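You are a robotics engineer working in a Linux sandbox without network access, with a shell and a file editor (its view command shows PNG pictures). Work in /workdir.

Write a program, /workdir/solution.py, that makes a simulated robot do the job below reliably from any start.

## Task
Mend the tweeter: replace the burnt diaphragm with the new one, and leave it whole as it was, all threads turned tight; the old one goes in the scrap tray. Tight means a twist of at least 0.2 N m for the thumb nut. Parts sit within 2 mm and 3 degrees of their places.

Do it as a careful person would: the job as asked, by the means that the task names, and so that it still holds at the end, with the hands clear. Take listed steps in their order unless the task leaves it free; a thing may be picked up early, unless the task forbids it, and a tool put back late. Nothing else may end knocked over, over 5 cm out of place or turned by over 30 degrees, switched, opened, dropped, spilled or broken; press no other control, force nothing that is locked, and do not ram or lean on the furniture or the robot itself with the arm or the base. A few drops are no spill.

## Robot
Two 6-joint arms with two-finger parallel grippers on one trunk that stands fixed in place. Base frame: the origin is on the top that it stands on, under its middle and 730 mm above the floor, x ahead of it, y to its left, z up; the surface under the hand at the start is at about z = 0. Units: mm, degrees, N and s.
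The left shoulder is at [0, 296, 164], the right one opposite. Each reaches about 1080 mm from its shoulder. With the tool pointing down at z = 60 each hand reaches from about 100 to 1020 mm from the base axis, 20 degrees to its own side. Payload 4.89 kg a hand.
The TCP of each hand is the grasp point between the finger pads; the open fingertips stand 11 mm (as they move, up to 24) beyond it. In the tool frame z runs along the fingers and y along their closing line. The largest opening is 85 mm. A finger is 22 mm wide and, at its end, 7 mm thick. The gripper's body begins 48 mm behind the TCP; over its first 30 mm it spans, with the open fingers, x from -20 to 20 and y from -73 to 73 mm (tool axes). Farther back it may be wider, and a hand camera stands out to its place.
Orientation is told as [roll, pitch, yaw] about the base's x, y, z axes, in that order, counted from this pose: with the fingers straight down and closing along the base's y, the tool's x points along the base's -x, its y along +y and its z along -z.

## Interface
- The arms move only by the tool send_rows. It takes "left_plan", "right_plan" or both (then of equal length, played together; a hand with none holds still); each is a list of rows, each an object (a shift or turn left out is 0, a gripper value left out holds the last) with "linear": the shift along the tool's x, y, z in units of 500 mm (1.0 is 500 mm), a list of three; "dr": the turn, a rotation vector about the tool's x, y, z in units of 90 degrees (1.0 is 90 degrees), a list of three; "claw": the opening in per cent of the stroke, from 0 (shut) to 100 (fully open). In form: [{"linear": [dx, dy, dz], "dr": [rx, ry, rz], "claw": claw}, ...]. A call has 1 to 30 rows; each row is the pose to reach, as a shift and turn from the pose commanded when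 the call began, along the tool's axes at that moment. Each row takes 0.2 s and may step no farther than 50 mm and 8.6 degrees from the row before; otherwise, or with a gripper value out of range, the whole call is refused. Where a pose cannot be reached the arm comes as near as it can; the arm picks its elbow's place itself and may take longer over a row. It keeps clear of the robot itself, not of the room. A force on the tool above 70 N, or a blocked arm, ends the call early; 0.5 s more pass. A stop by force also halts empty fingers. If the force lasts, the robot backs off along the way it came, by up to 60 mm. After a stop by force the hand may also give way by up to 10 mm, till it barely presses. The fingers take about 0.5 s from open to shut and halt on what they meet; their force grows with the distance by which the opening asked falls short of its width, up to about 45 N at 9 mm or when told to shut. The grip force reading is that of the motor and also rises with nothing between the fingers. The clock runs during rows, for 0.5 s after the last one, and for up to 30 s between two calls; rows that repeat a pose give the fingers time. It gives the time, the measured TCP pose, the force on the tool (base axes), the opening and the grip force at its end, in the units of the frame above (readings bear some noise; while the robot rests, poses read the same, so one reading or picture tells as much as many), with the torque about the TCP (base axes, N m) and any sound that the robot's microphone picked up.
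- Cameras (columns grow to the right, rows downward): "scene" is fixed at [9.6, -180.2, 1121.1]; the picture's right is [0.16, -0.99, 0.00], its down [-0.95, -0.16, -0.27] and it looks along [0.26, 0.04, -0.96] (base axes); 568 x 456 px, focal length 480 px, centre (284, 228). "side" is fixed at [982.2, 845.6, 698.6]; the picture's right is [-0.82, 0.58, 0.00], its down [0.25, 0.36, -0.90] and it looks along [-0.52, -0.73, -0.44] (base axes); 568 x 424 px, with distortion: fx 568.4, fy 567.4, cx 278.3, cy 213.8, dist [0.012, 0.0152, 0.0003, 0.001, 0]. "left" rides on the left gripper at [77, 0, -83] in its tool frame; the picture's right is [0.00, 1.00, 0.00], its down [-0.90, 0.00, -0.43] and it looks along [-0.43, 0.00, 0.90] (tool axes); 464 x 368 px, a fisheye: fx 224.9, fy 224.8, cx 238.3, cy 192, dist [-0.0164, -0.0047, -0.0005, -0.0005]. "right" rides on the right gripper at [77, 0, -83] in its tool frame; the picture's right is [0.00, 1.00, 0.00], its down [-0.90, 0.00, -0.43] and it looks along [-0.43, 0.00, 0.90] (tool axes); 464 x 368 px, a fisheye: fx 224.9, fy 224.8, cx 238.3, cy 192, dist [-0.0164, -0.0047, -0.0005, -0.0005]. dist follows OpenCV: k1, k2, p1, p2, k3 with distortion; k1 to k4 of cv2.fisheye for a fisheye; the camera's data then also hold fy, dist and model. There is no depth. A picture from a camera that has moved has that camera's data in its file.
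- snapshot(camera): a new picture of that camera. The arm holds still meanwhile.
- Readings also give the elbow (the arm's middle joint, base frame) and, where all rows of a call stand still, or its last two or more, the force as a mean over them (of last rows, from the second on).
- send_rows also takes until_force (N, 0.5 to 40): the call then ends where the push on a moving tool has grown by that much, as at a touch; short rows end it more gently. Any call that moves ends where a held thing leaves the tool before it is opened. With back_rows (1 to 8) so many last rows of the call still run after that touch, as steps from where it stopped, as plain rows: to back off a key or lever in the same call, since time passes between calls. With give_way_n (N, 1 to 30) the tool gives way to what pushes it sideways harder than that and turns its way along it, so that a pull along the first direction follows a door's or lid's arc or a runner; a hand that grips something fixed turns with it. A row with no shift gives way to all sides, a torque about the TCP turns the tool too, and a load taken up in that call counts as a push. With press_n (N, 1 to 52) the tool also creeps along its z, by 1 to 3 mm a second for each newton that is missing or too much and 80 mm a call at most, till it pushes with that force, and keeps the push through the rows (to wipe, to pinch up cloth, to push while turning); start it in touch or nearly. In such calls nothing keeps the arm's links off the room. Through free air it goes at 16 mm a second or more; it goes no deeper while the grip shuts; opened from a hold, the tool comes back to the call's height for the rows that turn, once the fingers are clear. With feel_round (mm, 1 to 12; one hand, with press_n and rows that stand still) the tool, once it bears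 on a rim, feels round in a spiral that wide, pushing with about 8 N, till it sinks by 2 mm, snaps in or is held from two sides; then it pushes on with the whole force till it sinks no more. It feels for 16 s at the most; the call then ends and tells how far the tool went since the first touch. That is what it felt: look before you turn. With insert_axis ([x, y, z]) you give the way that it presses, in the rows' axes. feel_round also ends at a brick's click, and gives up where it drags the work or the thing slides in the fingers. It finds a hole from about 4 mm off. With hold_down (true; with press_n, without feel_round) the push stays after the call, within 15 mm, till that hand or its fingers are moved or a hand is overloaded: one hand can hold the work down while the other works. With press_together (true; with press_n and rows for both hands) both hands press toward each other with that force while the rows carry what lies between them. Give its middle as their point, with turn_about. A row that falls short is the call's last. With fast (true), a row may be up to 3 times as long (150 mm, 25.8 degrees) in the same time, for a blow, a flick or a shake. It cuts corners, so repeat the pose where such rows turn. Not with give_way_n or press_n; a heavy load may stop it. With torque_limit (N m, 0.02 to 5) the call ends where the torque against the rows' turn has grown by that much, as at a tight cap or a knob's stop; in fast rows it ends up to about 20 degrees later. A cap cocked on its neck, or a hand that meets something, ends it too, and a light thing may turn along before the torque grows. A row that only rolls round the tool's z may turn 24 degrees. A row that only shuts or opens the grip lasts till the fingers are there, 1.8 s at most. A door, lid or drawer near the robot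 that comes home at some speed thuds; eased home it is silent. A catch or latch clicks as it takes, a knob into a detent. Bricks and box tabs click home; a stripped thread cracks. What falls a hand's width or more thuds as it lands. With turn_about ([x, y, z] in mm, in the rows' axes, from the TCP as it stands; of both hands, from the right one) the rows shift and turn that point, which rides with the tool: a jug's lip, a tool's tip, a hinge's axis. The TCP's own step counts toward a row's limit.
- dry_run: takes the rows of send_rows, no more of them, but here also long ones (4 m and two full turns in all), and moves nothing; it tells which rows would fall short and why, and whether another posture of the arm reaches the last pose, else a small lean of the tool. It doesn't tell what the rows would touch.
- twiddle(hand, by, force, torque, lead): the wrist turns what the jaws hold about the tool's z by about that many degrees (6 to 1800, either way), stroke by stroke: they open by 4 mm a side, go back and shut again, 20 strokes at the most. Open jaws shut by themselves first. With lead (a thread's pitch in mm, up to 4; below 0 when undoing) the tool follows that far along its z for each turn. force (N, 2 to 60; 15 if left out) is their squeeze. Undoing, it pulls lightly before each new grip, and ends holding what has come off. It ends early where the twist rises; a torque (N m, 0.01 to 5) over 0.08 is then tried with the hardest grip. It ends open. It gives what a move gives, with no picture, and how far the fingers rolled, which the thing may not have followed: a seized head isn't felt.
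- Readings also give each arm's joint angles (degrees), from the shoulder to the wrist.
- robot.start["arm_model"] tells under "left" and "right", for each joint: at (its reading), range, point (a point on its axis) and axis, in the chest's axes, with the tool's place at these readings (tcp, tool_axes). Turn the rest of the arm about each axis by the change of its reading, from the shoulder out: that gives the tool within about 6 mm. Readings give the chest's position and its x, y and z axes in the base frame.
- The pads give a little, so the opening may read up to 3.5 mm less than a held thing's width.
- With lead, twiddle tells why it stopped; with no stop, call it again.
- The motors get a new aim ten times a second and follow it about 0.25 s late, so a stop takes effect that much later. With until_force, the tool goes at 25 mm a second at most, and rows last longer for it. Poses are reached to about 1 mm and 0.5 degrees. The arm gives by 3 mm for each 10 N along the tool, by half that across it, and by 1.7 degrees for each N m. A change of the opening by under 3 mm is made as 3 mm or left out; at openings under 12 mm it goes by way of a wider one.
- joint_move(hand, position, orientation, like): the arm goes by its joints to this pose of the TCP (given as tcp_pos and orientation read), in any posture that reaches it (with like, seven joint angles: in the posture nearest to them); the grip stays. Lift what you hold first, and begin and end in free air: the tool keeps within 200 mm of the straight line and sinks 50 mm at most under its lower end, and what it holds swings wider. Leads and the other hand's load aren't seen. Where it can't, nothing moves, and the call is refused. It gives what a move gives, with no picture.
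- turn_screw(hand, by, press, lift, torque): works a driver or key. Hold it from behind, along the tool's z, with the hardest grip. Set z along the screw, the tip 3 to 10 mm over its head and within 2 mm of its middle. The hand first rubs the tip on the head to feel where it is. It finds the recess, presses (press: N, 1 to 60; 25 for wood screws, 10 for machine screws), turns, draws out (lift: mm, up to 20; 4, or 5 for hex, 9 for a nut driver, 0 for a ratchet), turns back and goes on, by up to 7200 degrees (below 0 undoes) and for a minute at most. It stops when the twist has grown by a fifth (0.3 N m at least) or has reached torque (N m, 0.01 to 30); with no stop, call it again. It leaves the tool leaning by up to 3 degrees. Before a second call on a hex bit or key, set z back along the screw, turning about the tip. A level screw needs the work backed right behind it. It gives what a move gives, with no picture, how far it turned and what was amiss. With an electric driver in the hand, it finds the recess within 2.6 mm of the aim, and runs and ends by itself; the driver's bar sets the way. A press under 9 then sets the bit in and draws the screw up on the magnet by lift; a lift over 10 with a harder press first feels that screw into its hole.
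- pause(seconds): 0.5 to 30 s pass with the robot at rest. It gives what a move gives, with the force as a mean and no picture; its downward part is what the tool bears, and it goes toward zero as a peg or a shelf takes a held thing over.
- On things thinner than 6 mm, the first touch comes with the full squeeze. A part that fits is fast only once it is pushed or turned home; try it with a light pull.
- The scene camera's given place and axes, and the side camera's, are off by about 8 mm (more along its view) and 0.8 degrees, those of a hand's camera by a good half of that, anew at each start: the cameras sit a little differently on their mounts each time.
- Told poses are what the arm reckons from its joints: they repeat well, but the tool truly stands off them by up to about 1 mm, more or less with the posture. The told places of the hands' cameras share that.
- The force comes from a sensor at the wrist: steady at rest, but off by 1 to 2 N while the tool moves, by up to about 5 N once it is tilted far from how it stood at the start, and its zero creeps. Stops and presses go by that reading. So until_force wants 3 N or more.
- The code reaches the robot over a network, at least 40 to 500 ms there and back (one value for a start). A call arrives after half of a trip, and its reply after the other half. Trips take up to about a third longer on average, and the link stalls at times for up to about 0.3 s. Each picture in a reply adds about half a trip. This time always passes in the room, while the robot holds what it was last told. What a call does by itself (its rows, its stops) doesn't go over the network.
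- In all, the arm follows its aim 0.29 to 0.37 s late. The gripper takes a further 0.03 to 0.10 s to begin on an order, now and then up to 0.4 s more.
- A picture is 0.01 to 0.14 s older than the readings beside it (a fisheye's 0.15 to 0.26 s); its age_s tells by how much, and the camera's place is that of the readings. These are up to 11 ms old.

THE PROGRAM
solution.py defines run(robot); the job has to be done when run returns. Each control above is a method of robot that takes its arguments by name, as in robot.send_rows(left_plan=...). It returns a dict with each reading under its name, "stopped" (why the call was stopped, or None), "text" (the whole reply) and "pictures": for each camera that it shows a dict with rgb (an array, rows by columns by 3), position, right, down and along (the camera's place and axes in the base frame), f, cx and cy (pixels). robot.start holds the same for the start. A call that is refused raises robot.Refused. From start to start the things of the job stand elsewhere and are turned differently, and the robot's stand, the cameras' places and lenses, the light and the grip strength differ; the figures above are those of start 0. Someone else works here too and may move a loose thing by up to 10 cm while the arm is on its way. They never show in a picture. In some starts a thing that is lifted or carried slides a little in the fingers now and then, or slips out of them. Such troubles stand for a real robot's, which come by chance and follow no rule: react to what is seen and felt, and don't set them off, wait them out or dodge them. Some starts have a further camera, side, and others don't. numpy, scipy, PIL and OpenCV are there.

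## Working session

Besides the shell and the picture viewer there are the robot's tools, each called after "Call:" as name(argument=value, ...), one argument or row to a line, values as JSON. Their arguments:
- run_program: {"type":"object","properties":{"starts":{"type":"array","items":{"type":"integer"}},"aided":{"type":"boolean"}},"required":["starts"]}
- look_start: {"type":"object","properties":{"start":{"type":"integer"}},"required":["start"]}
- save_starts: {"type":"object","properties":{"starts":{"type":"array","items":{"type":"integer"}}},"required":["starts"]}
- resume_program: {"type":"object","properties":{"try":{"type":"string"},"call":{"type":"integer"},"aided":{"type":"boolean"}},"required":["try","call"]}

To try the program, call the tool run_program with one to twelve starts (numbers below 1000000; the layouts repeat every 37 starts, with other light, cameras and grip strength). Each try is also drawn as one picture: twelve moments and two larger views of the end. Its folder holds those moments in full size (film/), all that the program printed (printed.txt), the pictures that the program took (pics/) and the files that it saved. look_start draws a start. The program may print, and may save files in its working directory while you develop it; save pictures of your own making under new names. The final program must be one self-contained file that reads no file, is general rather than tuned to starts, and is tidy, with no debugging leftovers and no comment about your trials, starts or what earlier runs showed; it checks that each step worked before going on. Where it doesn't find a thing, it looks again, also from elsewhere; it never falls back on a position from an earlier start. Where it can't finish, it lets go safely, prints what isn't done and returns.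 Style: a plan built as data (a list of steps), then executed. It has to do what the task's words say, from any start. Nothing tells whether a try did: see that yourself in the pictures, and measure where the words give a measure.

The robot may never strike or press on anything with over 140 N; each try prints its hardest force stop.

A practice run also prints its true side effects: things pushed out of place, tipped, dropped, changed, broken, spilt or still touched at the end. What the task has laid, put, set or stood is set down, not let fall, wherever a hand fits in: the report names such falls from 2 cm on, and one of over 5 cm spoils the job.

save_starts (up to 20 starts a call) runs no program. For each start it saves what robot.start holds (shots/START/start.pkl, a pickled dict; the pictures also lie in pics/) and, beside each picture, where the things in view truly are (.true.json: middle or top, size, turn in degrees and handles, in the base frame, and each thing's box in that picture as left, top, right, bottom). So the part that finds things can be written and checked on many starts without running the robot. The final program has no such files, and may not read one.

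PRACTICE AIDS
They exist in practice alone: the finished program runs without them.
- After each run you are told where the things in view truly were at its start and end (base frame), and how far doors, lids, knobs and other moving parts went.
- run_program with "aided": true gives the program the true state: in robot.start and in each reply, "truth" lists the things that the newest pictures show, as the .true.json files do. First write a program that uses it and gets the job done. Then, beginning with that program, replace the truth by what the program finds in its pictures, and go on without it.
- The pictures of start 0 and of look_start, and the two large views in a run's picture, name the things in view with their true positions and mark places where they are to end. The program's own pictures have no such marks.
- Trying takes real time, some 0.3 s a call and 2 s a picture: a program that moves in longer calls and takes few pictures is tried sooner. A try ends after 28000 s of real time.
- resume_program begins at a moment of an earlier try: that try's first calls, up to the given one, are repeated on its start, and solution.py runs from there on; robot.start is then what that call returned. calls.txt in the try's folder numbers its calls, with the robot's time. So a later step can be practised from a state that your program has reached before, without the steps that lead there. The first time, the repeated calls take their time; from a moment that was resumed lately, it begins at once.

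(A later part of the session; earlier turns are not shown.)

```bash
cd /workdir; ls; ls dev; wc -l src/main.py; sed -n 1,330p src/main.py
```

```text
dev
pics
runs
shots
solution.py
src
start0
v
base.py
build.sh
drops.py
e1.py
e10.py
e11.py
e12.py
e2.py
e3.py
e4.py
e5.py
e6.py
e7.py
e8.py
e9.py
ev.py
lay.py
lg.sh
main_v1.py
main_v2.py
main_v3.py
main_v4.py
main_v5.py
mont.py
mount0.npy
off.py
pk.py
solid.py
sum.py
t1.py
t10.py
t11.py
t12.py
t13.py
t14.py
t15.py
t16.py
t2.py
t3.py
t4.py
t5.py
t6.py
t7.py
t8.py
t9.py
t_brown.py
t_bull.py
t_burnt.py
t_fake.py
t_flip.py
t_free.py
t_free2.py
t_grips.py
t_grips2.py
t_low.py
t_plate.py
t_plate2.py
t_ramp.py
t_ring.py
t_ring2.py
t_room.py
t_tray.py
t_white.py
trailer.py
trailer_v2.py
v0.py
x1.py
x2.py
x_big.py
x_drop.py
x_inject.py
1323 src/main.py
"""Replace the burnt diaphragm of a tweeter.

The right hand does the work and finds everything with its own camera. PLAN, at
the end of the file, lists the steps; each looks before it acts, checks its result
and is tried again if something goes wrong. A part that has slipped or been moved
is first searched for and stood upright on the bench, however it lies.
Units are mm, degrees, N and N m, in the base frame.
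"""
import re
from dataclasses import dataclass, replace
from itertools import chain, product
from typing import NamedTuple

import cv2
import numpy as np
from scipy.ndimage import gaussian_filter, gaussian_filter1d
from scipy.optimize import least_squares
from scipy.spatial.distance import cdist
from scipy.spatial.transform import Rotation

UP = np.array([0.0, 0.0, 1.0])

# The bench.
BENCH_MIDDLE, BENCH_REACH = np.array([270.0, 0.0]), np.array([230.0, 400.0])
VANTAGE_POINTS = [(200, -60), (290, 60), (250, -220), (250, 220)]  # for the camera
SURVEY_HEIGHT = 330.0
TRAVEL_HEIGHT = 170.0  # of the empty hand
MAST_RADIUS, MAST_ROOM = 40.0, 65.0  # the mast stands at the origin; the camera keeps its distance
MAT_COLOUR = np.array([0.82, 1.0, 0.83])
TRAY_SIDE, TRAY_RIM, TRAY_FLOOR = 130.0, 24.0, 4.0

# The tweeter.
MAGNET_RADIUS, MAGNET_TOP = 63.5, 48.0
STUD_CIRCLE, STUD_RADIUS, STUD_TOP = 46.0, 3.0, 89.0
THREAD_PITCH, THREAD_TURNS = 1.0, 6.0
SNUG_TWIST, TIGHT_TWIST, AIMED_TWIST = 0.15, 0.26, 0.34

# The hand.
CAMERA_ARM = 77.0  # from the TCP to the camera, seen from above
BODY_RADIUS, CAMERA_RADIUS = 80.0, 38.0
FINGERTIP = 24.0  # the most that the fingers stand out beyond the TCP
PAD = 16.0  # from the TCP to where the pads bear on a part
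STROKE = 85.0
LEANS = (-45.0, 60.0)  # as far as the hand can lean near the bench, camera down and camera up
YAWS = sorted(range(-165, 181, 15), key=abs)  # the handiest first
ARM_GIVE = 0.3  # mm for each N along the tool
OPENING = 13.0  # beyond a thing's width, to pass round it
SQUEEZE = 10.0  # asking this much less than a thing's width gives the full grip

ATTEMPTS = 6  # at a step
POKES = 30  # to find the way into a seat


class Trouble(Exception):
    """Something did not go as it should."""


def heading(degrees):
    """The level unit vector (or vectors) in that direction."""
    angle = np.radians(degrees)
    return np.stack([np.cos(angle), np.sin(angle)], -1)


def wrap(degrees, period):
    """The equivalent angle nearest to zero."""
    return (degrees + period / 2) % period - period / 2


def distance(a, b):
    return np.linalg.norm(np.subtract(a, b), axis=-1)


def unit(vector):
    return vector / np.linalg.norm(vector, axis=-1, keepdims=True)


def floor(obstacles, xy, margin=0.0):
    """How high the obstacles, upright discs given as x, y, radius and top, stand at each place."""
    inside = cdist(xy.reshape(-1, 2), obstacles[:, :2]) < obstacles[:, 2] + margin
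    return (inside * obstacles[:, 3]).max(1).reshape(xy.shape[:-1])


def least_height(x):
    """How high the hand has to keep beyond the bench's far edge, where the leaflet leans."""
    return 1.4 * (x - BENCH_MIDDLE[0] - BENCH_REACH[0] + 25)


# ---------------------------------------------------------------- seeing


class View:
    """A picture from the hand's fisheye camera, read at points of the room."""

    def __init__(self, picture, mount, gains):
        self.picture = picture
        self.rgb = np.float32(picture["rgb"] * gains)
        self.remount(mount)

    def remount(self, mount):
        """Correct the told place of the camera by a shift and a turn in its own axes."""
        told = np.column_stack([self.picture[key] for key in ("right", "down", "along")])
        self.eye = self.picture["position"] + told @ mount[:3]
        self.axes = told @ Rotation.from_rotvec(mount[3:], degrees=True).as_matrix()

    def pixel(self, xy, z):
        lens = self.picture
        ray = (xy - self.eye[:2]) @ self.axes[:2] + (z - self.eye[2]) * self.axes[2]
        aside = np.hypot(ray[..., 0], ray[..., 1]) + 1e-9
        angle = np.arctan2(aside, ray[..., 2])
        scale = angle * np.polyval([*lens["dist"][::-1], 1.0], angle**2) / aside
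        return [lens["cx"], lens["cy"]] + ray[..., :2] * scale[..., None] * [lens["f"], lens["fy"]]

    def shows(self, xy, z):
        half = np.array(self.rgb.shape[1::-1]) / 2
        return (abs(self.pixel(xy, z) - half) < half - 12).all(-1)

    def colours(self, xy, z):
        """The colours at a two-dimensional array of points."""
        where = self.pixel(xy, z).astype(np.float32)
        return cv2.remap(self.rgb, where, None, cv2.INTER_CUBIC).clip(0, None)


def grid(middle, reach, step):
    """Points that cover a rectangle, `reach` to each side of its middle."""
    xs, ys = (np.arange(-half, half + step / 2, step) for half in np.broadcast_to(reach, 2))
    return np.stack(np.meshgrid(xs, ys, indexing="ij"), -1) + middle


def spokes(middle, radii):
    """Points on 72 spokes about a middle, and the spokes' directions."""
    ways = heading(np.arange(0, 360, 5))
    return middle + ways[:, None] * radii[:, None], ways


def tint(main, *others):
    """How far one colour channel stands above the others, as a share of it."""
    return (main - np.maximum.reduce(others)) / (main + 12)


def light(rgb):
    return rgb.mean(-1) / 128


def dark(rgb):
    return -np.log(rgb.mean(-1) + 12) / 2


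def mat(rgb):
    green = np.interp(tint(rgb[..., 1], rgb[..., 0], rgb[..., 2]), (0.05, 0.125), (0, 1))
    return green * np.interp(rgb[..., 1], (238, 250), (1, 0))  # the tint of overexposed pixels means nothing


def not_mat(rgb):
    return 1 - mat(rgb)


def red(rgb):
    return np.clip(tint(rgb[..., 0], rgb[..., 1], rgb[..., 2]) / 0.3, 0, 1)


def blue(rgb):
    return np.clip(tint(rgb[..., 2], rgb[..., 0], rgb[..., 1]) / 0.3, 0, 1)


def yellow(rgb):
    warm = rgb[..., :2].min(-1)
    return np.clip((warm - rgb[..., 2]) / (warm + 60) / 0.15 - 0.7, 0, 1)


def brown(rgb):
    reddish = tint(rgb[..., 0], rgb[..., 1], rgb[..., 2])
    return np.interp(reddish, (0, 0.15, 0.45, 0.6), (0, 1, 1, 0)) * np.interp(rgb[..., 0], (130, 190), (1, 0))


def scorched(rgb):
    return brown(rgb) + dark(rgb)


def pale(rgb):
    return not_mat(rgb) * np.clip(light(rgb), 0, 1)


def brass(rgb):
    return yellow(rgb) + 0.6 * pale(rgb)  # glare turns it white


def dull(rgb):
    return not_mat(rgb) * np.clip(2 - 2 * light(rgb), 0, 1)


def white_balance(view):
    """The gains that give the bench mat, most of what is in view, its own colour."""
    seen = view.colours(grid(view.eye[:2], 150, 4), 0).reshape(-1, 3) + 1
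    return MAT_COLOUR / np.median(seen / seen[:, 1:2], axis=0)


def fit_rims(view, middle, z, radii):
    """The middle of concentric edges at height z, from a guess good to about a millimetre."""
    across = np.linspace(-2.5, 2.5, 21)
    for _ in range(4):
        terms, offsets, trust = [], [], []
        for rim, radius in enumerate(radii):
            points, ways = spokes(middle, radius + across)
            seen = view.colours(points, z)
            contrast = distance(seen[:, :4].mean(1), seen[:, -4:].mean(1))
            seen = seen**2.2  # the lens blurs light, not pixel values
            inner, outer = seen[:, :4].mean(1, keepdims=True), seen[:, -4:].mean(1, keepdims=True)
            inside = ((seen - outer) * (inner - outer)).sum(-1) / (((inner - outer) ** 2).sum(-1) + 1)
            offsets.append((inside.clip(0, 1).mean(1) - 0.5) * np.ptp(across))
            trust.append(contrast / (contrast + 30))
            terms.append(np.column_stack([ways, np.eye(len(radii))[[rim] * len(ways)]]))
        terms, offsets, trust = map(np.concatenate, (terms, offsets, trust))
        fit = least_squares(lambda x: trust * (terms @ x - offsets), np.zeros(terms.shape[1]),
                            loss="cauchy", f_scale=0.15)
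        middle = middle + fit.x[:2]
    return middle


@dataclass(frozen=True)
class Round:
    """How a round thing looks from above."""

    cue: callable  # turns colours into the value that the bands give
    height: float  # of the face seen, over the thing's underside
    bands: tuple  # (outer radius, value), from the middle outward; nan stands for anything
    rims: tuple  # radii of its sharp edges
    least: float  # the least match that counts

    def match(self, view, points, base):
        """For each point of a 1 mm grid, how well the thing would fit there, up to 1."""
        outer, values = np.array(self.bands).T
        radius = distance(grid(0, outer[-1], 1), 0)
        pattern = np.interp(radius, np.ravel([outer - 0.7, outer + 0.7], "F")[:-1],
                            np.ravel([values, np.roll(values, -1)], "F")[:-1])
        disc = np.float32((radius < outer[-1]) & ~np.isnan(pattern))
        disc /= disc.sum()
        pattern = np.nan_to_num(pattern)
        pattern -= (pattern * disc).sum()
        seen = np.float32(self.cue(view.colours(points, base + self.height)))
        spread = cv2.filter2D(seen**2, -1, disc) - cv2.filter2D(seen, -1, disc) ** 2
        shared = cv2.filter2D(seen, -1, np.float32(pattern * disc))
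        return shared / np.sqrt((spread + 0.002) * (pattern**2 * disc).sum())

    def find(self, view, around, reach, base):
        """Its middle within `reach` of `around`, or None."""
        points = grid(around, np.add(reach, self.bands[-1][0]), 1)
        match = self.match(view, points, base)
        match[(abs(points - around) > reach).any(-1)] = 0
        if match.max() < self.least:
            return None
        best = points.reshape(-1, 2)[match.argmax()]
        return fit_rims(view, best, base + self.height, self.rims)


class RedTray:
    """How the scrap tray looks from above: red, square and of a known size."""

    @staticmethod
    def find(view, around, reach, base):
        points = grid(around, np.add(reach, TRAY_SIDE), 1)
        mask = cv2.blur(red(view.colours(points, base + TRAY_RIM)), (3, 3)) > 0.6
        for outline in cv2.findContours(np.uint8(mask), cv2.RETR_EXTERNAL, cv2.CHAIN_APPROX_SIMPLE)[0]:
            (column, row), sides, _ = cv2.minAreaRect(outline)
            sized = all(0.9 < side / TRAY_SIDE < 1.2 for side in sides)
            if sized and cv2.contourArea(outline) > 0.9 * np.prod(sides):
                return points[0, 0] + (row, column)
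        return None


BULLSEYE = Round(light, 49, ((5.6, 0.35), (13, 0), (18.1, 1), (23, 0)), (13, 18.1), 0.45)
NUT_HEAD = Round(not_mat, 34, ((12.5, 1), (21, 0)), (12.5,), 0.78)
BRASS_RING = Round(brass, 14, ((22.5, 0), (29, 1), (36, 0)), (23.8, 29), 0.4)
BLUE_FLANGE = Round(blue, 12, ((20, 0), (29, 1), (36, 0)), (29,), 0.5)
BURNT_DISC = Round(scorched, 12, ((22.5, 1), (29, 0.6), (38, 0)), (29,), 0.55)
BARE_PLATE = Round(pale, 48, ((36, np.nan), (59.3, 1), (72, 0)), (59.3,), 0.82)


@dataclass(frozen=True)
class Solid:
    """How a part looks from any side: as a stack of drums about one axis."""

    cue: callable  # turns colours into the value that the drums give
    drums: tuple  # (radius, bottom, top, value), from the bottom up; heights count from the middle
    tilts: tuple  # least and most angle of its axis from the vertical
    ride: float  # least height of its middle over what is beneath it
    bore: float = 0.0

    # The rounds of a fit: scatter of places and of axes, number of tries, size of the patches.
    ROUNDS = ((8, 5, 600, 24), (5, 0.5, 300, 24), (4, 0.3, 200, 28), (3, 0.25, 150, 32), (2, 0.15, 120, 32),
              (1.4, 0.1, 100, 40), (1, 0.07, 80, 40), (0.7, 0.05, 60, 48), (0.4, 0.03, 60, 48))

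    @property
    def size(self):
        return max(np.hypot(radius, max(-bottom, top)) for radius, bottom, top, _ in self.drums)

    def lowest(self, middle, axis):
        """The height of its lowest point."""
        up = axis[..., 2].clip(-1, 1)
        return middle[..., 2] + np.min([np.minimum(bottom * up, top * up) - radius * np.sqrt(1 - up**2)
                                        for radius, bottom, top, _ in self.drums], 0)

    def draw(self, eye, rays, middles, axes, blur):
        """For each way it may lie, the value that each ray meets, and whether the ray passes near."""
        out, axes = np.float32(eye - middles), np.float32(axes)
        above, climb = (out * axes).sum(1, keepdims=True), axes @ rays.T + 1e-6
        a, b, c = 1 - climb**2 + 1e-6, out @ rays.T - above * climb, (out**2).sum(1, keepdims=True) - above**2

        def aside(length):
            return np.sqrt(abs(c + length * (2 * b + length * a)))

        def nearest(bottom, top):
            ends = (bottom - above) / climb, (top - above) / climb
            return aside(np.clip(-b / a, np.minimum(*ends), np.maximum(*ends)))

        drawn, covered, near = np.zeros((3, *a.shape), np.float32)
        margin = 2 * blur + 2 + self.size / 12
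        for radius, bottom, top, value in self.drums:
            share = np.clip((radius - nearest(bottom, top)) / blur + 0.5, 0, 1)
            if self.bore:
                farthest = np.maximum(nearest(bottom, bottom), nearest(top, top))
                share *= np.clip((farthest - self.bore) / blur + 0.5, 0, 1)
            drawn += np.where(above > bottom, share, share * (1 - covered)) * (value - drawn)
            covered = np.maximum(covered, share)
            near = np.maximum(near, np.clip((radius + margin - nearest(bottom - margin, top + margin)) / blur, 0, 1))
        return drawn, near

    def match(self, view, middles, axes, scatter, side):
        """For each way it may lie, how well its colour and its edges fit a view, up to 1."""
        reach, along = 1.2 * self.size + 2 * scatter + 3, unit(middles[0] - view.eye)
        across = unit(np.cross(along, [1, 0, 0]))
```

```bash
cd /workdir; sed -n 330,760p src/main.py
```

```text
        across = unit(np.cross(along, [1, 0, 0]))
        points = middles[0] + grid(0, reach, reach / side) @ [across, np.cross(along, across)]
        rgb = view.colours(points[..., :2], points[..., 2:])
        rays, seen, shade = (cv2.resize(np.float32(patch), (side, side), interpolation=cv2.INTER_AREA) for patch in
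                             (points - view.eye, self.cue(rgb), np.dstack([2 * dark(rgb), 0.4 * mat(rgb)])))
        drawn, near = self.draw(view.eye, unit(rays).reshape(-1, 3), middles, axes, max(2 * reach / side, scatter))

        slopes = np.array(np.gradient(shade, axis=(0, 1)))
        slopes /= np.sqrt((slopes**2).sum((0, 3), keepdims=True) + 0.05**2)
        normals = np.array(np.gradient(drawn.reshape(-1, side, side), axis=(1, 2)))
        outline = np.hypot(*normals) + 1e-6
        aligned = sum((normals * slope[:, None]).sum(0) ** 2 for slope in np.moveaxis(slopes, 3, 0))
        edges = (aligned / outline).sum((1, 2)) / (outline.sum((1, 2)) + 1)

        near /= near.sum(1, keepdims=True) + 1e-3
        drawn -= (drawn * near).sum(1, keepdims=True)
        spread = near @ seen.ravel() ** 2 - (near @ seen.ravel()) ** 2
        colour = (drawn * near) @ seen.ravel() / np.sqrt((spread + 0.02) * ((drawn**2 * near).sum(1) + 1e-4))
        return (colour + 2 * edges) / 3

    def fit(self, views, guess, obstacles):
        """How it lies near a guess, found by trying ever closer round the best ways so far."""
        views = [view for view in views if view.shows(guess[:2], guess[2])]
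        if len(views) < 2:
            return Lie(0, guess, UP)
        random, kept = np.random.default_rng(0), 12
        middles, axes = np.tile(guess, (kept, 1)), np.tile(UP, (kept, 1))
        for scatter, swing, tries, side in self.ROUNDS:
            parents = random.integers(kept, size=tries)
            middles = np.r_[middles, middles[parents] + random.normal(0, scatter, (tries, 3)) * [1, 1, 1.5]]
            axes = unit(np.r_[axes, axes[parents] + random.normal(0, swing, (tries, 3))])
            up = axes[:, 2:].clip(*np.cos(np.radians(self.tilts[::-1])))
            axes = np.c_[unit(axes[:, :2] + 1e-9) * np.sqrt(1 - up**2), up]
            middles[:, 2] = np.maximum(middles[:, 2] - np.minimum(self.lowest(middles, axes) + 1, 0),
                                       floor(obstacles, middles[:, :2]) + self.ride)
            match = np.mean([self.match(view, middles, axes, scatter, side) for view in views], 0)
            best = np.argsort(-match)[:kept]
            middles, axes = middles[best], axes[best]
        return Lie(match.max(), middles[0], axes[0])

    def guesses(self, views, around, obstacles):
        """A few places near `around` where all views show a blob of its colour and size."""
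        points, heights = grid(around, 180, 3), np.arange(10.0, 125, 8)[:, None, None]
        seen = np.array([np.mean([self.cue(view.colours(points, z)) * view.shows(points, z) for view in views], 0)
                         for z in heights.ravel()])
        blur = np.array([0, 0.2, 0.2]) * max(drum[0] for drum in self.drums)
        blob = (gaussian_filter(seen, blur) - gaussian_filter(seen, 2 * blur)) * np.exp(-distance(points, around) / 100)
        blob *= heights > floor(obstacles, points) + self.ride
        for _ in range(6):
            level, *cell = np.unravel_index(blob.argmax(), blob.shape)
            guess = np.r_[points[tuple(cell)], heights[level, 0]]
            blob[np.hypot(distance(points, guess[:2]), (heights - guess[2]) / 2) < self.size] = 0
            yield guess


class Lie(NamedTuple):
    """How a part lies."""

    match: float
    middle: np.ndarray
    axis: np.ndarray  # from its underside to its top


def either_way_up(solid):
    return solid, replace(solid, tilts=(180 - solid.tilts[1], 180))


NUT_SHAPES = (*either_way_up(Solid(pale, ((3, -17, -17, 0), (6, -17, -17, 1), (6, -17, 3, 0.5), (12.7, 3, 3, 1),
                                          (12.7, 3, 17, 0.55), (12.7, 17, 17, 1)), (0, 0), 10)),
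              Solid(pale, ((5.5, -17, 3, 1), (12.7, 3, 17, 1), (12.7, 17, 17, 0.3)), (73, 90), 10))
COVER_SHAPES = (Solid(dull, ((60, -24.5, 6.5, 1), (23, 6.5, 24.5, 1), (18.1, 24.5, 24.5, 0), (13, 24.5, 24.5, 1)),
                      (0, 90), -3),)
RING_SHAPES = (Solid(yellow, ((29, -7, 7, 1),), (0, 90), -6, bore=23.5),)
BURNT_SHAPES = either_way_up(Solid(brown, ((29, -11.5, 0.5, 0.6), (22.5, 0.5, 5, 1), (14, 5, 10, 1)), (0, 90), 8))
NEW_SHAPES = either_way_up(Solid(blue, ((29, -11.5, 0.5, 1), (23, 0.5, 4.5, 1), (20, 4.5, 8, 0), (13, 8, 11.5, 0)),
                                 (0, 90), 8))


def threefold(views, middle, heights, radii):
    """The direction, modulo 120, of three round things on the stud circle.

    Their edges lie between the two radii, at each of the heights.
    """
    turns = np.arange(0, 360, 0.25)
    places = middle + STUD_CIRCLE * heading(turns)
    ways = heading(np.arange(0, 360, 7.5))
    edge = 0
    for view, z in product(views, heights):
        inner, outer = (view.colours(places[:, None] + radius * ways, z) for radius in radii)
        edge = edge + np.sqrt(distance(inner, outer)).mean(1)
    edge = gaussian_filter1d(edge.reshape(3, -1).sum(0), 1.5, mode="wrap")
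    before, peak, after = edge.take(edge.argmax() + np.array([-1, 0, 1]), mode="wrap")
    return turns[edge.argmax()] + 0.125 * (before - after) / (before - 2 * peak + after)


def fourfold(view, middle, z):
    """The direction of a corner of a tray."""
    points, ways = spokes(middle, np.arange(0.55, 0.65, 0.02) * TRAY_SIDE)
    seen = not_mat(view.colours(points, z)).sum(1)
    return np.angle(seen @ (ways @ [1, 1j]) ** 4, deg=True) / 4


def fit_mount(views, sightings, middle, z):
    """The camera's offset from its told place, from pixels that all show one point at height z."""

    def errors(guess):
        for view in views:
            view.remount(guess[:6])
        missed = [view.pixel(guess[6:], z) - pixel for view, pixel in zip(views, sightings)]
        return np.r_[np.ravel(missed) / 0.3, guess[:3] / 4, guess[3:6] / 0.5]

    fit = least_squares(errors, np.r_[np.zeros(6), middle], loss="soft_l1")
    if np.median(abs(errors(fit.x)[:-6])) > 2:
        raise Trouble("the views of the cover don't agree")
    return fit.x[:6], fit.x[6:]


# ---------------------------------------------------------------- moving


def pose(xy, z, yaw, lean=0.0):
    """x, y, z, roll, pitch and yaw of the TCP. A lean is a turn about the fingers' closing line."""
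    return np.array([*xy, z, 0.0, lean, yaw])


def tool_axes(of):
    return Rotation.from_euler("xyz", of[3:], degrees=True).as_matrix() * [-1, 1, -1]


def hand_points(shut, wide):
    """Points that fill the hand, in tool axes, while its fingers close from one opening to another."""
    tip = np.interp(shut, (26, 58, STROKE), (FINGERTIP, 19.5, 11))
    boxes = [((-11, 11), (shut / 2, wide / 2 + 8), (-15, tip)),  # a finger
             ((-18, 18), (shut / 2, wide / 2 + 28), (-48, -15)),  # its links
             ((-20, 20), (0, 73), (-78, -48)),
             ((-65, 42), (0, 42), (-200, -78)),
             ((42, 98), (0, 18), (-115, -72)),  # the camera
             ((-70, 70), (0, 70), (-330, -200))]  # the wrist
    half = np.concatenate([list(product(*(np.linspace(*side, 7) for side in box))) for box in boxes])
    return np.r_[half, half * [1, -1, 1]]


class Hand:
    """One arm. `aim` is the pose last commanded, `now` the pose last measured."""

    def __init__(self, robot, side):
        self.robot, self.side = robot, side
        model = robot.start["arm_model"][side]
        self.foot = np.array(model["point"][0][:2])
        self.senses = np.round([model["axis"][0][2], model["axis"][-1][2]])  # of shoulder and wrist
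        self.wrist_range = model["range"][-1]
        self.read(robot.start)
        self.aim = self.now.copy()

    def read(self, reply):
        def told(name):
            return np.array(reply[f"{self.side}_{name}"], float)

        self.now = np.r_[told("tcp_pos"), told("orientation")]
        self.joints = told("joint angles")[[0, -1]]
        turned = self.senses @ self.joints  # tells which full turn the wrist is in
        self.now[5] = turned + wrap(self.now[5] - turned, 360)
        self.width = float(told("grip_width"))
        self.twist = told("wrist_torque")[2]
        self.push = told("mean force" if f"{self.side}_mean force" in reply else "ft_force")[2]

    @property
    def z(self):
        return self.now[2]

    @property
    def yaw(self):
        return self.now[5]

    def place_of(self, point):
        """Where a point of the tool is."""
        return self.now[:3] + tool_axes(self.now) @ point

    def point_at(self, place):
        """The point of the tool that is at a place."""
        return tool_axes(self.now).T @ (place - self.now[:3])

    def altered(self, z, yaw=None):
        """The aim at another height and, if given, another yaw."""
        return np.r_[self.aim[:2], z, self.aim[3:5], self.aim[5] if yaw is None else yaw]

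    def rows(self, path):
        axes = tool_axes(self.aim)
        return [{"linear": (axes.T @ (goal - self.aim)[:3] / 500).tolist(),
                 "dr": (Rotation.from_matrix(axes.T @ tool_axes(goal)).as_rotvec(degrees=True) / 90).tolist()}
                for goal in path]

    def send(self, rows, goal, **options):
        """Play rows that end at a goal; returns why they were stopped, if they were."""
        reply = self.robot.send_rows(**{f"{self.side}_plan": rows}, **options)
        self.read(reply)
        cut_short = bool(reply["stopped"]) & (abs(goal - self.aim) > 0.01)
        self.aim = np.where(cut_short | (abs(goal - self.now) > 4), self.now, goal)
        return reply["stopped"]

    def follow(self, path, **options):
        """Go through poses and come to rest; returns why it stopped, if it did."""
        for first in range(0, len(path), 25):
            stretch = path[first:first + 25]
            stopped = self.send(self.rows([*stretch, stretch[-1]]), stretch[-1], **options)
            if stopped:
                return stopped
        return None

    def line(self, goal, step):
        way = goal - self.aim
        count = int(np.ceil(max(np.linalg.norm(way[:3]) / step, np.linalg.norm(way[3:]) / 8, 1)))
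        return np.linspace(self.aim, goal, count + 1)[1:]

    def go(self, path):
        stopped = self.follow(path)
        if stopped or distance(self.now[:3], path[-1, :3]) > 8:
            raise Trouble(f"the hand didn't get to its place ({stopped})")

    def move(self, goal, step=40):
        self.go(self.line(goal, step))

    def rise(self, z, step=40):
        if self.aim[2] < z - 0.5:
            self.move(self.altered(z), step)

    def travel(self, goal):
        """Take the empty hand to a pose at or above the travel height."""
        if self.aim[2] < TRAVEL_HEIGHT - 25:
            self.rise(TRAVEL_HEIGHT)
        self.move(goal)

    def feel(self, z, step, force):
        """Go straight down, or up, to z or till a force stops it; returns whether one did."""
        return bool(self.follow(self.line(self.altered(z), step), until_force=force))

    def settle(self, goal, point=(0, 0, 0), within=0.3):
        """Stop at the goal's height with a point of the tool over the goal.

        The arm follows its aim in coarse steps, so each new approach ends a little differently.
        """
        start = goal.copy()
        start[:2] -= (tool_axes(goal) @ point)[:2]
        for turn in range(0, 700, 137):
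            self.follow([start + np.r_[2.5 * heading(turn), 3, 0, 0, 0], start])
            missed = self.place_of(point)[:2] - goal[:2]
            if np.hypot(*missed) < within and abs(self.yaw - goal[5]) < 0.35:
                return
            self.aim[:2] += 0.4 * missed
            self.aim[5] += 0.4 * (self.yaw - goal[5])

    def roll(self, yaw, z, **options):
        """Turn the wrist alone to a yaw while going to height z; returns whether it was stopped."""
        turn, sink = self.aim[5] - yaw, self.aim[2] - z
        shares = np.linspace(0, 1, int(abs(turn) / 23.5) + 2)[1:]
        rows = [{"linear": [0, 0, sink * share / 500], "dr": [0, 0, turn * share / 90]} for share in shares]
        return bool(self.send(rows, self.altered(z, yaw), **options))

    def ease(self):
        """Take the push off the hand, so that it doesn't spring down when it lets go."""
        if self.push > 3:
            self.move(self.altered(self.aim[2] + (self.push - 2) * ARM_GIVE))

    def grip(self, width):
        self.send([{"claw": 100 * min(width / STROKE, 1)}], self.aim)

    def rest(self):
        self.read(self.robot.pause(seconds=0.5))

    def reachable(self, path):
        """For each pose of a path, whether the arm gets there with its camera clear of the mast."""
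        text = self.robot.dry_run(**{f"{self.side}_plan": self.rows(path)})["text"]
        listed = re.search(r"fall short: rows? ([\d, ]+)", text)
        short = [int(row) for row in re.findall(r"\d+", listed[1])] if listed else []
        return [row not in short and distance(goal[:2], CAMERA_ARM * heading(goal[5])) > MAST_ROOM
                for row, goal in enumerate(path, 1)]

    def free_yaws(self, xy, z):
        """The widest range of yaws through which the wrist can turn at a place."""
        middle = self.senses[0] * self.joints[0]
        yaws = middle + np.linspace(*self.wrist_range, 29)[1:-1]
        runs = [[]]
        for yaw, free in zip(yaws, self.reachable([pose(xy, z, yaw) for yaw in yaws])):
            runs[-1].append(yaw) if free else runs.append([])
        widest = max(runs, key=len)
        if len(widest) < 3:
            raise Trouble("the wrist has no room to turn")
        return widest[0] + 4, widest[-1] - 4


# ---------------------------------------------------------------- the job


@dataclass(eq=False)
class Thing:
    """Something to be found, with where it was last seen."""

    name: str
    look: object
    base: float = 0.0  # height of its underside
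    xy: np.ndarray = None


@dataclass(eq=False)
class Tray(Thing):
    rim: float = TRAY_RIM
    corner: float = 0.0  # the direction of one

    def discs(self):
        """Its floor and its walls, as obstacles."""
        corners = self.xy + (TRAY_SIDE - 3) / 2**0.5 * heading(self.corner + np.arange(0, 361, 90))
        walls = np.linspace(corners[:-1], corners[1:], 24, endpoint=False).reshape(-1, 2)
        return [(*self.xy, TRAY_SIDE / 2, TRAY_FLOOR), *((*xy, 2.5, self.rim) for xy in walls)]

    def contains(self, part):
        return (heading(self.corner + np.arange(45, 360, 90)) @ (part.xy - self.xy)).max() < TRAY_SIDE / 2 - 25


@dataclass(eq=False)
class Part(Thing):
    """A part of the tweeter. Heights are those of its underside."""

    shapes: tuple = ()  # the upright one first
    seat: float = 0.0  # its height when in place
    entry: float = 0.0  # its height where it meets the tweeter if it misses its seat
    tall: float = 0.0
    radius: float = 0.0
    width: float = 0.0  # where the fingers take it
    hold: float = 0.0  # of the TCP over its underside
    askew: float = 180.0  # how far the fingers may point away from its axis
    room: float = 0.0  # radius of the free bench that it and the fingers need
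    stud: int = None  # which stud, for a nut
    fitted: bool = True
    astray: bool = False  # neither fitted nor known to stand upright


NUT = Part("nut", NUT_HEAD, shapes=NUT_SHAPES, seat=79, entry=89, tall=34, radius=13, width=26, hold=44, room=45)
COVER = Part("cover", BULLSEYE, shapes=COVER_SHAPES, seat=48, entry=64, tall=49, radius=60, width=46, hold=57,
             askew=16, room=72)
RING = Part("ring", BRASS_RING, shapes=RING_SHAPES, seat=60, entry=63.5, tall=14, radius=29, width=58, hold=22,
            room=62)
DIAPHRAGM = Part("new diaphragm", BLUE_FLANGE, shapes=NEW_SHAPES, seat=48, entry=51, tall=23, radius=29, width=58,
                 hold=25, room=62)

# What shows the direction of the studs or holes: the heights of round edges, and radii within and without.
NUT_MARKS = ((113,), (11.4, 13))
STUD_MARKS = ((55, 65, 75, 85), (2, 5))
STUD_TIP_MARKS = ((79, 82), (2.5, 5))
HOLE_MARKS = ((31,), (2.5, 5))

# Poses of the TCP from which the cover's bullseye calibrates the camera: offset, height, yaw.
CALIBRATION_POSES = [((77, 0), 250, 0), ((50, 70), 180, 0), ((77, -50), 180, 0), ((77, 0), 150, 0),
                     ((0, 0), 150, -30), ((0, 0), 150, -110), ((0, 0), 150, 50), ((0, 0), 150, 120),
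                     ((0, 0), 250, 60)]

# Offsets of the camera for seeing how a part lies, and the matches that may be and that surely are the part.
VIEW_OFFSETS = [(0, 0), (20, 80), (-70, 0), (20, -80)]
LIKELY_MATCH, SURE_MATCH = 0.5, 0.6
BERTH = 45.0  # that other parts give a strayed one


class Job:
    """What is known of the bench, and the steps of the repair."""

    def __init__(self, robot):
        self.robot = robot
        self.hand = Hand(robot, "right")
        self.mount, self.gains = np.zeros(6), np.ones(3)
        self.beside = np.array([CAMERA_ARM, 0.0])  # from the camera to the TCP at yaw 0
        self.bench = grid(BENCH_MIDDLE, BENCH_REACH, 4)
        self.free = np.zeros(self.bench.shape[:2], bool)

        self.nuts = [replace(NUT, name=f"nut {stud + 1}", stud=stud) for stud in range(3)]
        self.cover, self.ring = replace(COVER), replace(RING)
        self.burnt = replace(DIAPHRAGM, name="burnt diaphragm", look=BURNT_DISC, shapes=BURNT_SHAPES)
        self.new = replace(DIAPHRAGM, base=TRAY_FLOOR, fitted=False)
        self.parts = {part.name: part for part in (*self.nuts, self.cover, self.ring, self.burnt, self.new)}
        for part in self.parts.values():
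            if part.fitted:
                part.base = part.seat
        self.tweeter = Thing("tweeter", BARE_PLATE)
        self.scrap_tray = Tray("scrap tray", RedTray)
        self.spares_tray = Tray("spares tray", None, rim=16)

        self.studs = None  # direction of the first stud
        self.holes = None  # direction of the held cover's holes, from the hand's yaw
        self.lead = np.zeros(2)  # by how much seats have been felt to lie beside where they were seen
        self.missed = []  # yaws at which a strayed part couldn't be gripped
        self.held = None
        self.underside, self.upward = np.zeros(3), -UP  # of the held part, in tool axes

    # Finding things

    def snapshot(self):
        picture = self.robot.snapshot(camera="right")["pictures"]["right"]
        return View(picture, self.mount, self.gains)

    def above(self, xy, z):
        """The pose that has the camera straight above a place."""
        tcp = xy + self.beside
        return pose(tcp, max(z, least_height(tcp[0]) + FINGERTIP), 0)

    def look_at(self, xy, z=TRAVEL_HEIGHT):
        self.hand.travel(self.above(xy, z))
        return self.snapshot()

    def candidates(self, thing):
        """Places where a thing seems to be, from one high vantage point after another."""
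        for point in VANTAGE_POINTS:
            view = self.look_at(np.array(point), SURVEY_HEIGHT)
            yield thing.look.find(view, BENCH_MIDDLE, BENCH_REACH, thing.base)

    def locate(self, thing):
        """Measure a thing from straight above, searching the bench if need be; returns that view."""
        for guess in chain([thing.xy], self.candidates(thing)):
            for _ in range(3):
                if guess is None:
                    break
                view = self.look_at(guess)
                found = thing.look.find(view, guess, 50, thing.base)
                if found is not None and distance(found, guess) < 6:
                    thing.xy = found
                    return view
                guess = found
        raise Trouble(f"the {thing.name} can't be found")

    def confirm(self, part, view, within):
        """Measure a part that should stand where it was left."""
        found = part.look.find(view, part.xy, within + 5, part.base)
        if found is None or distance(found, part.xy) > within:
            part.fitted, part.astray = False, True
```

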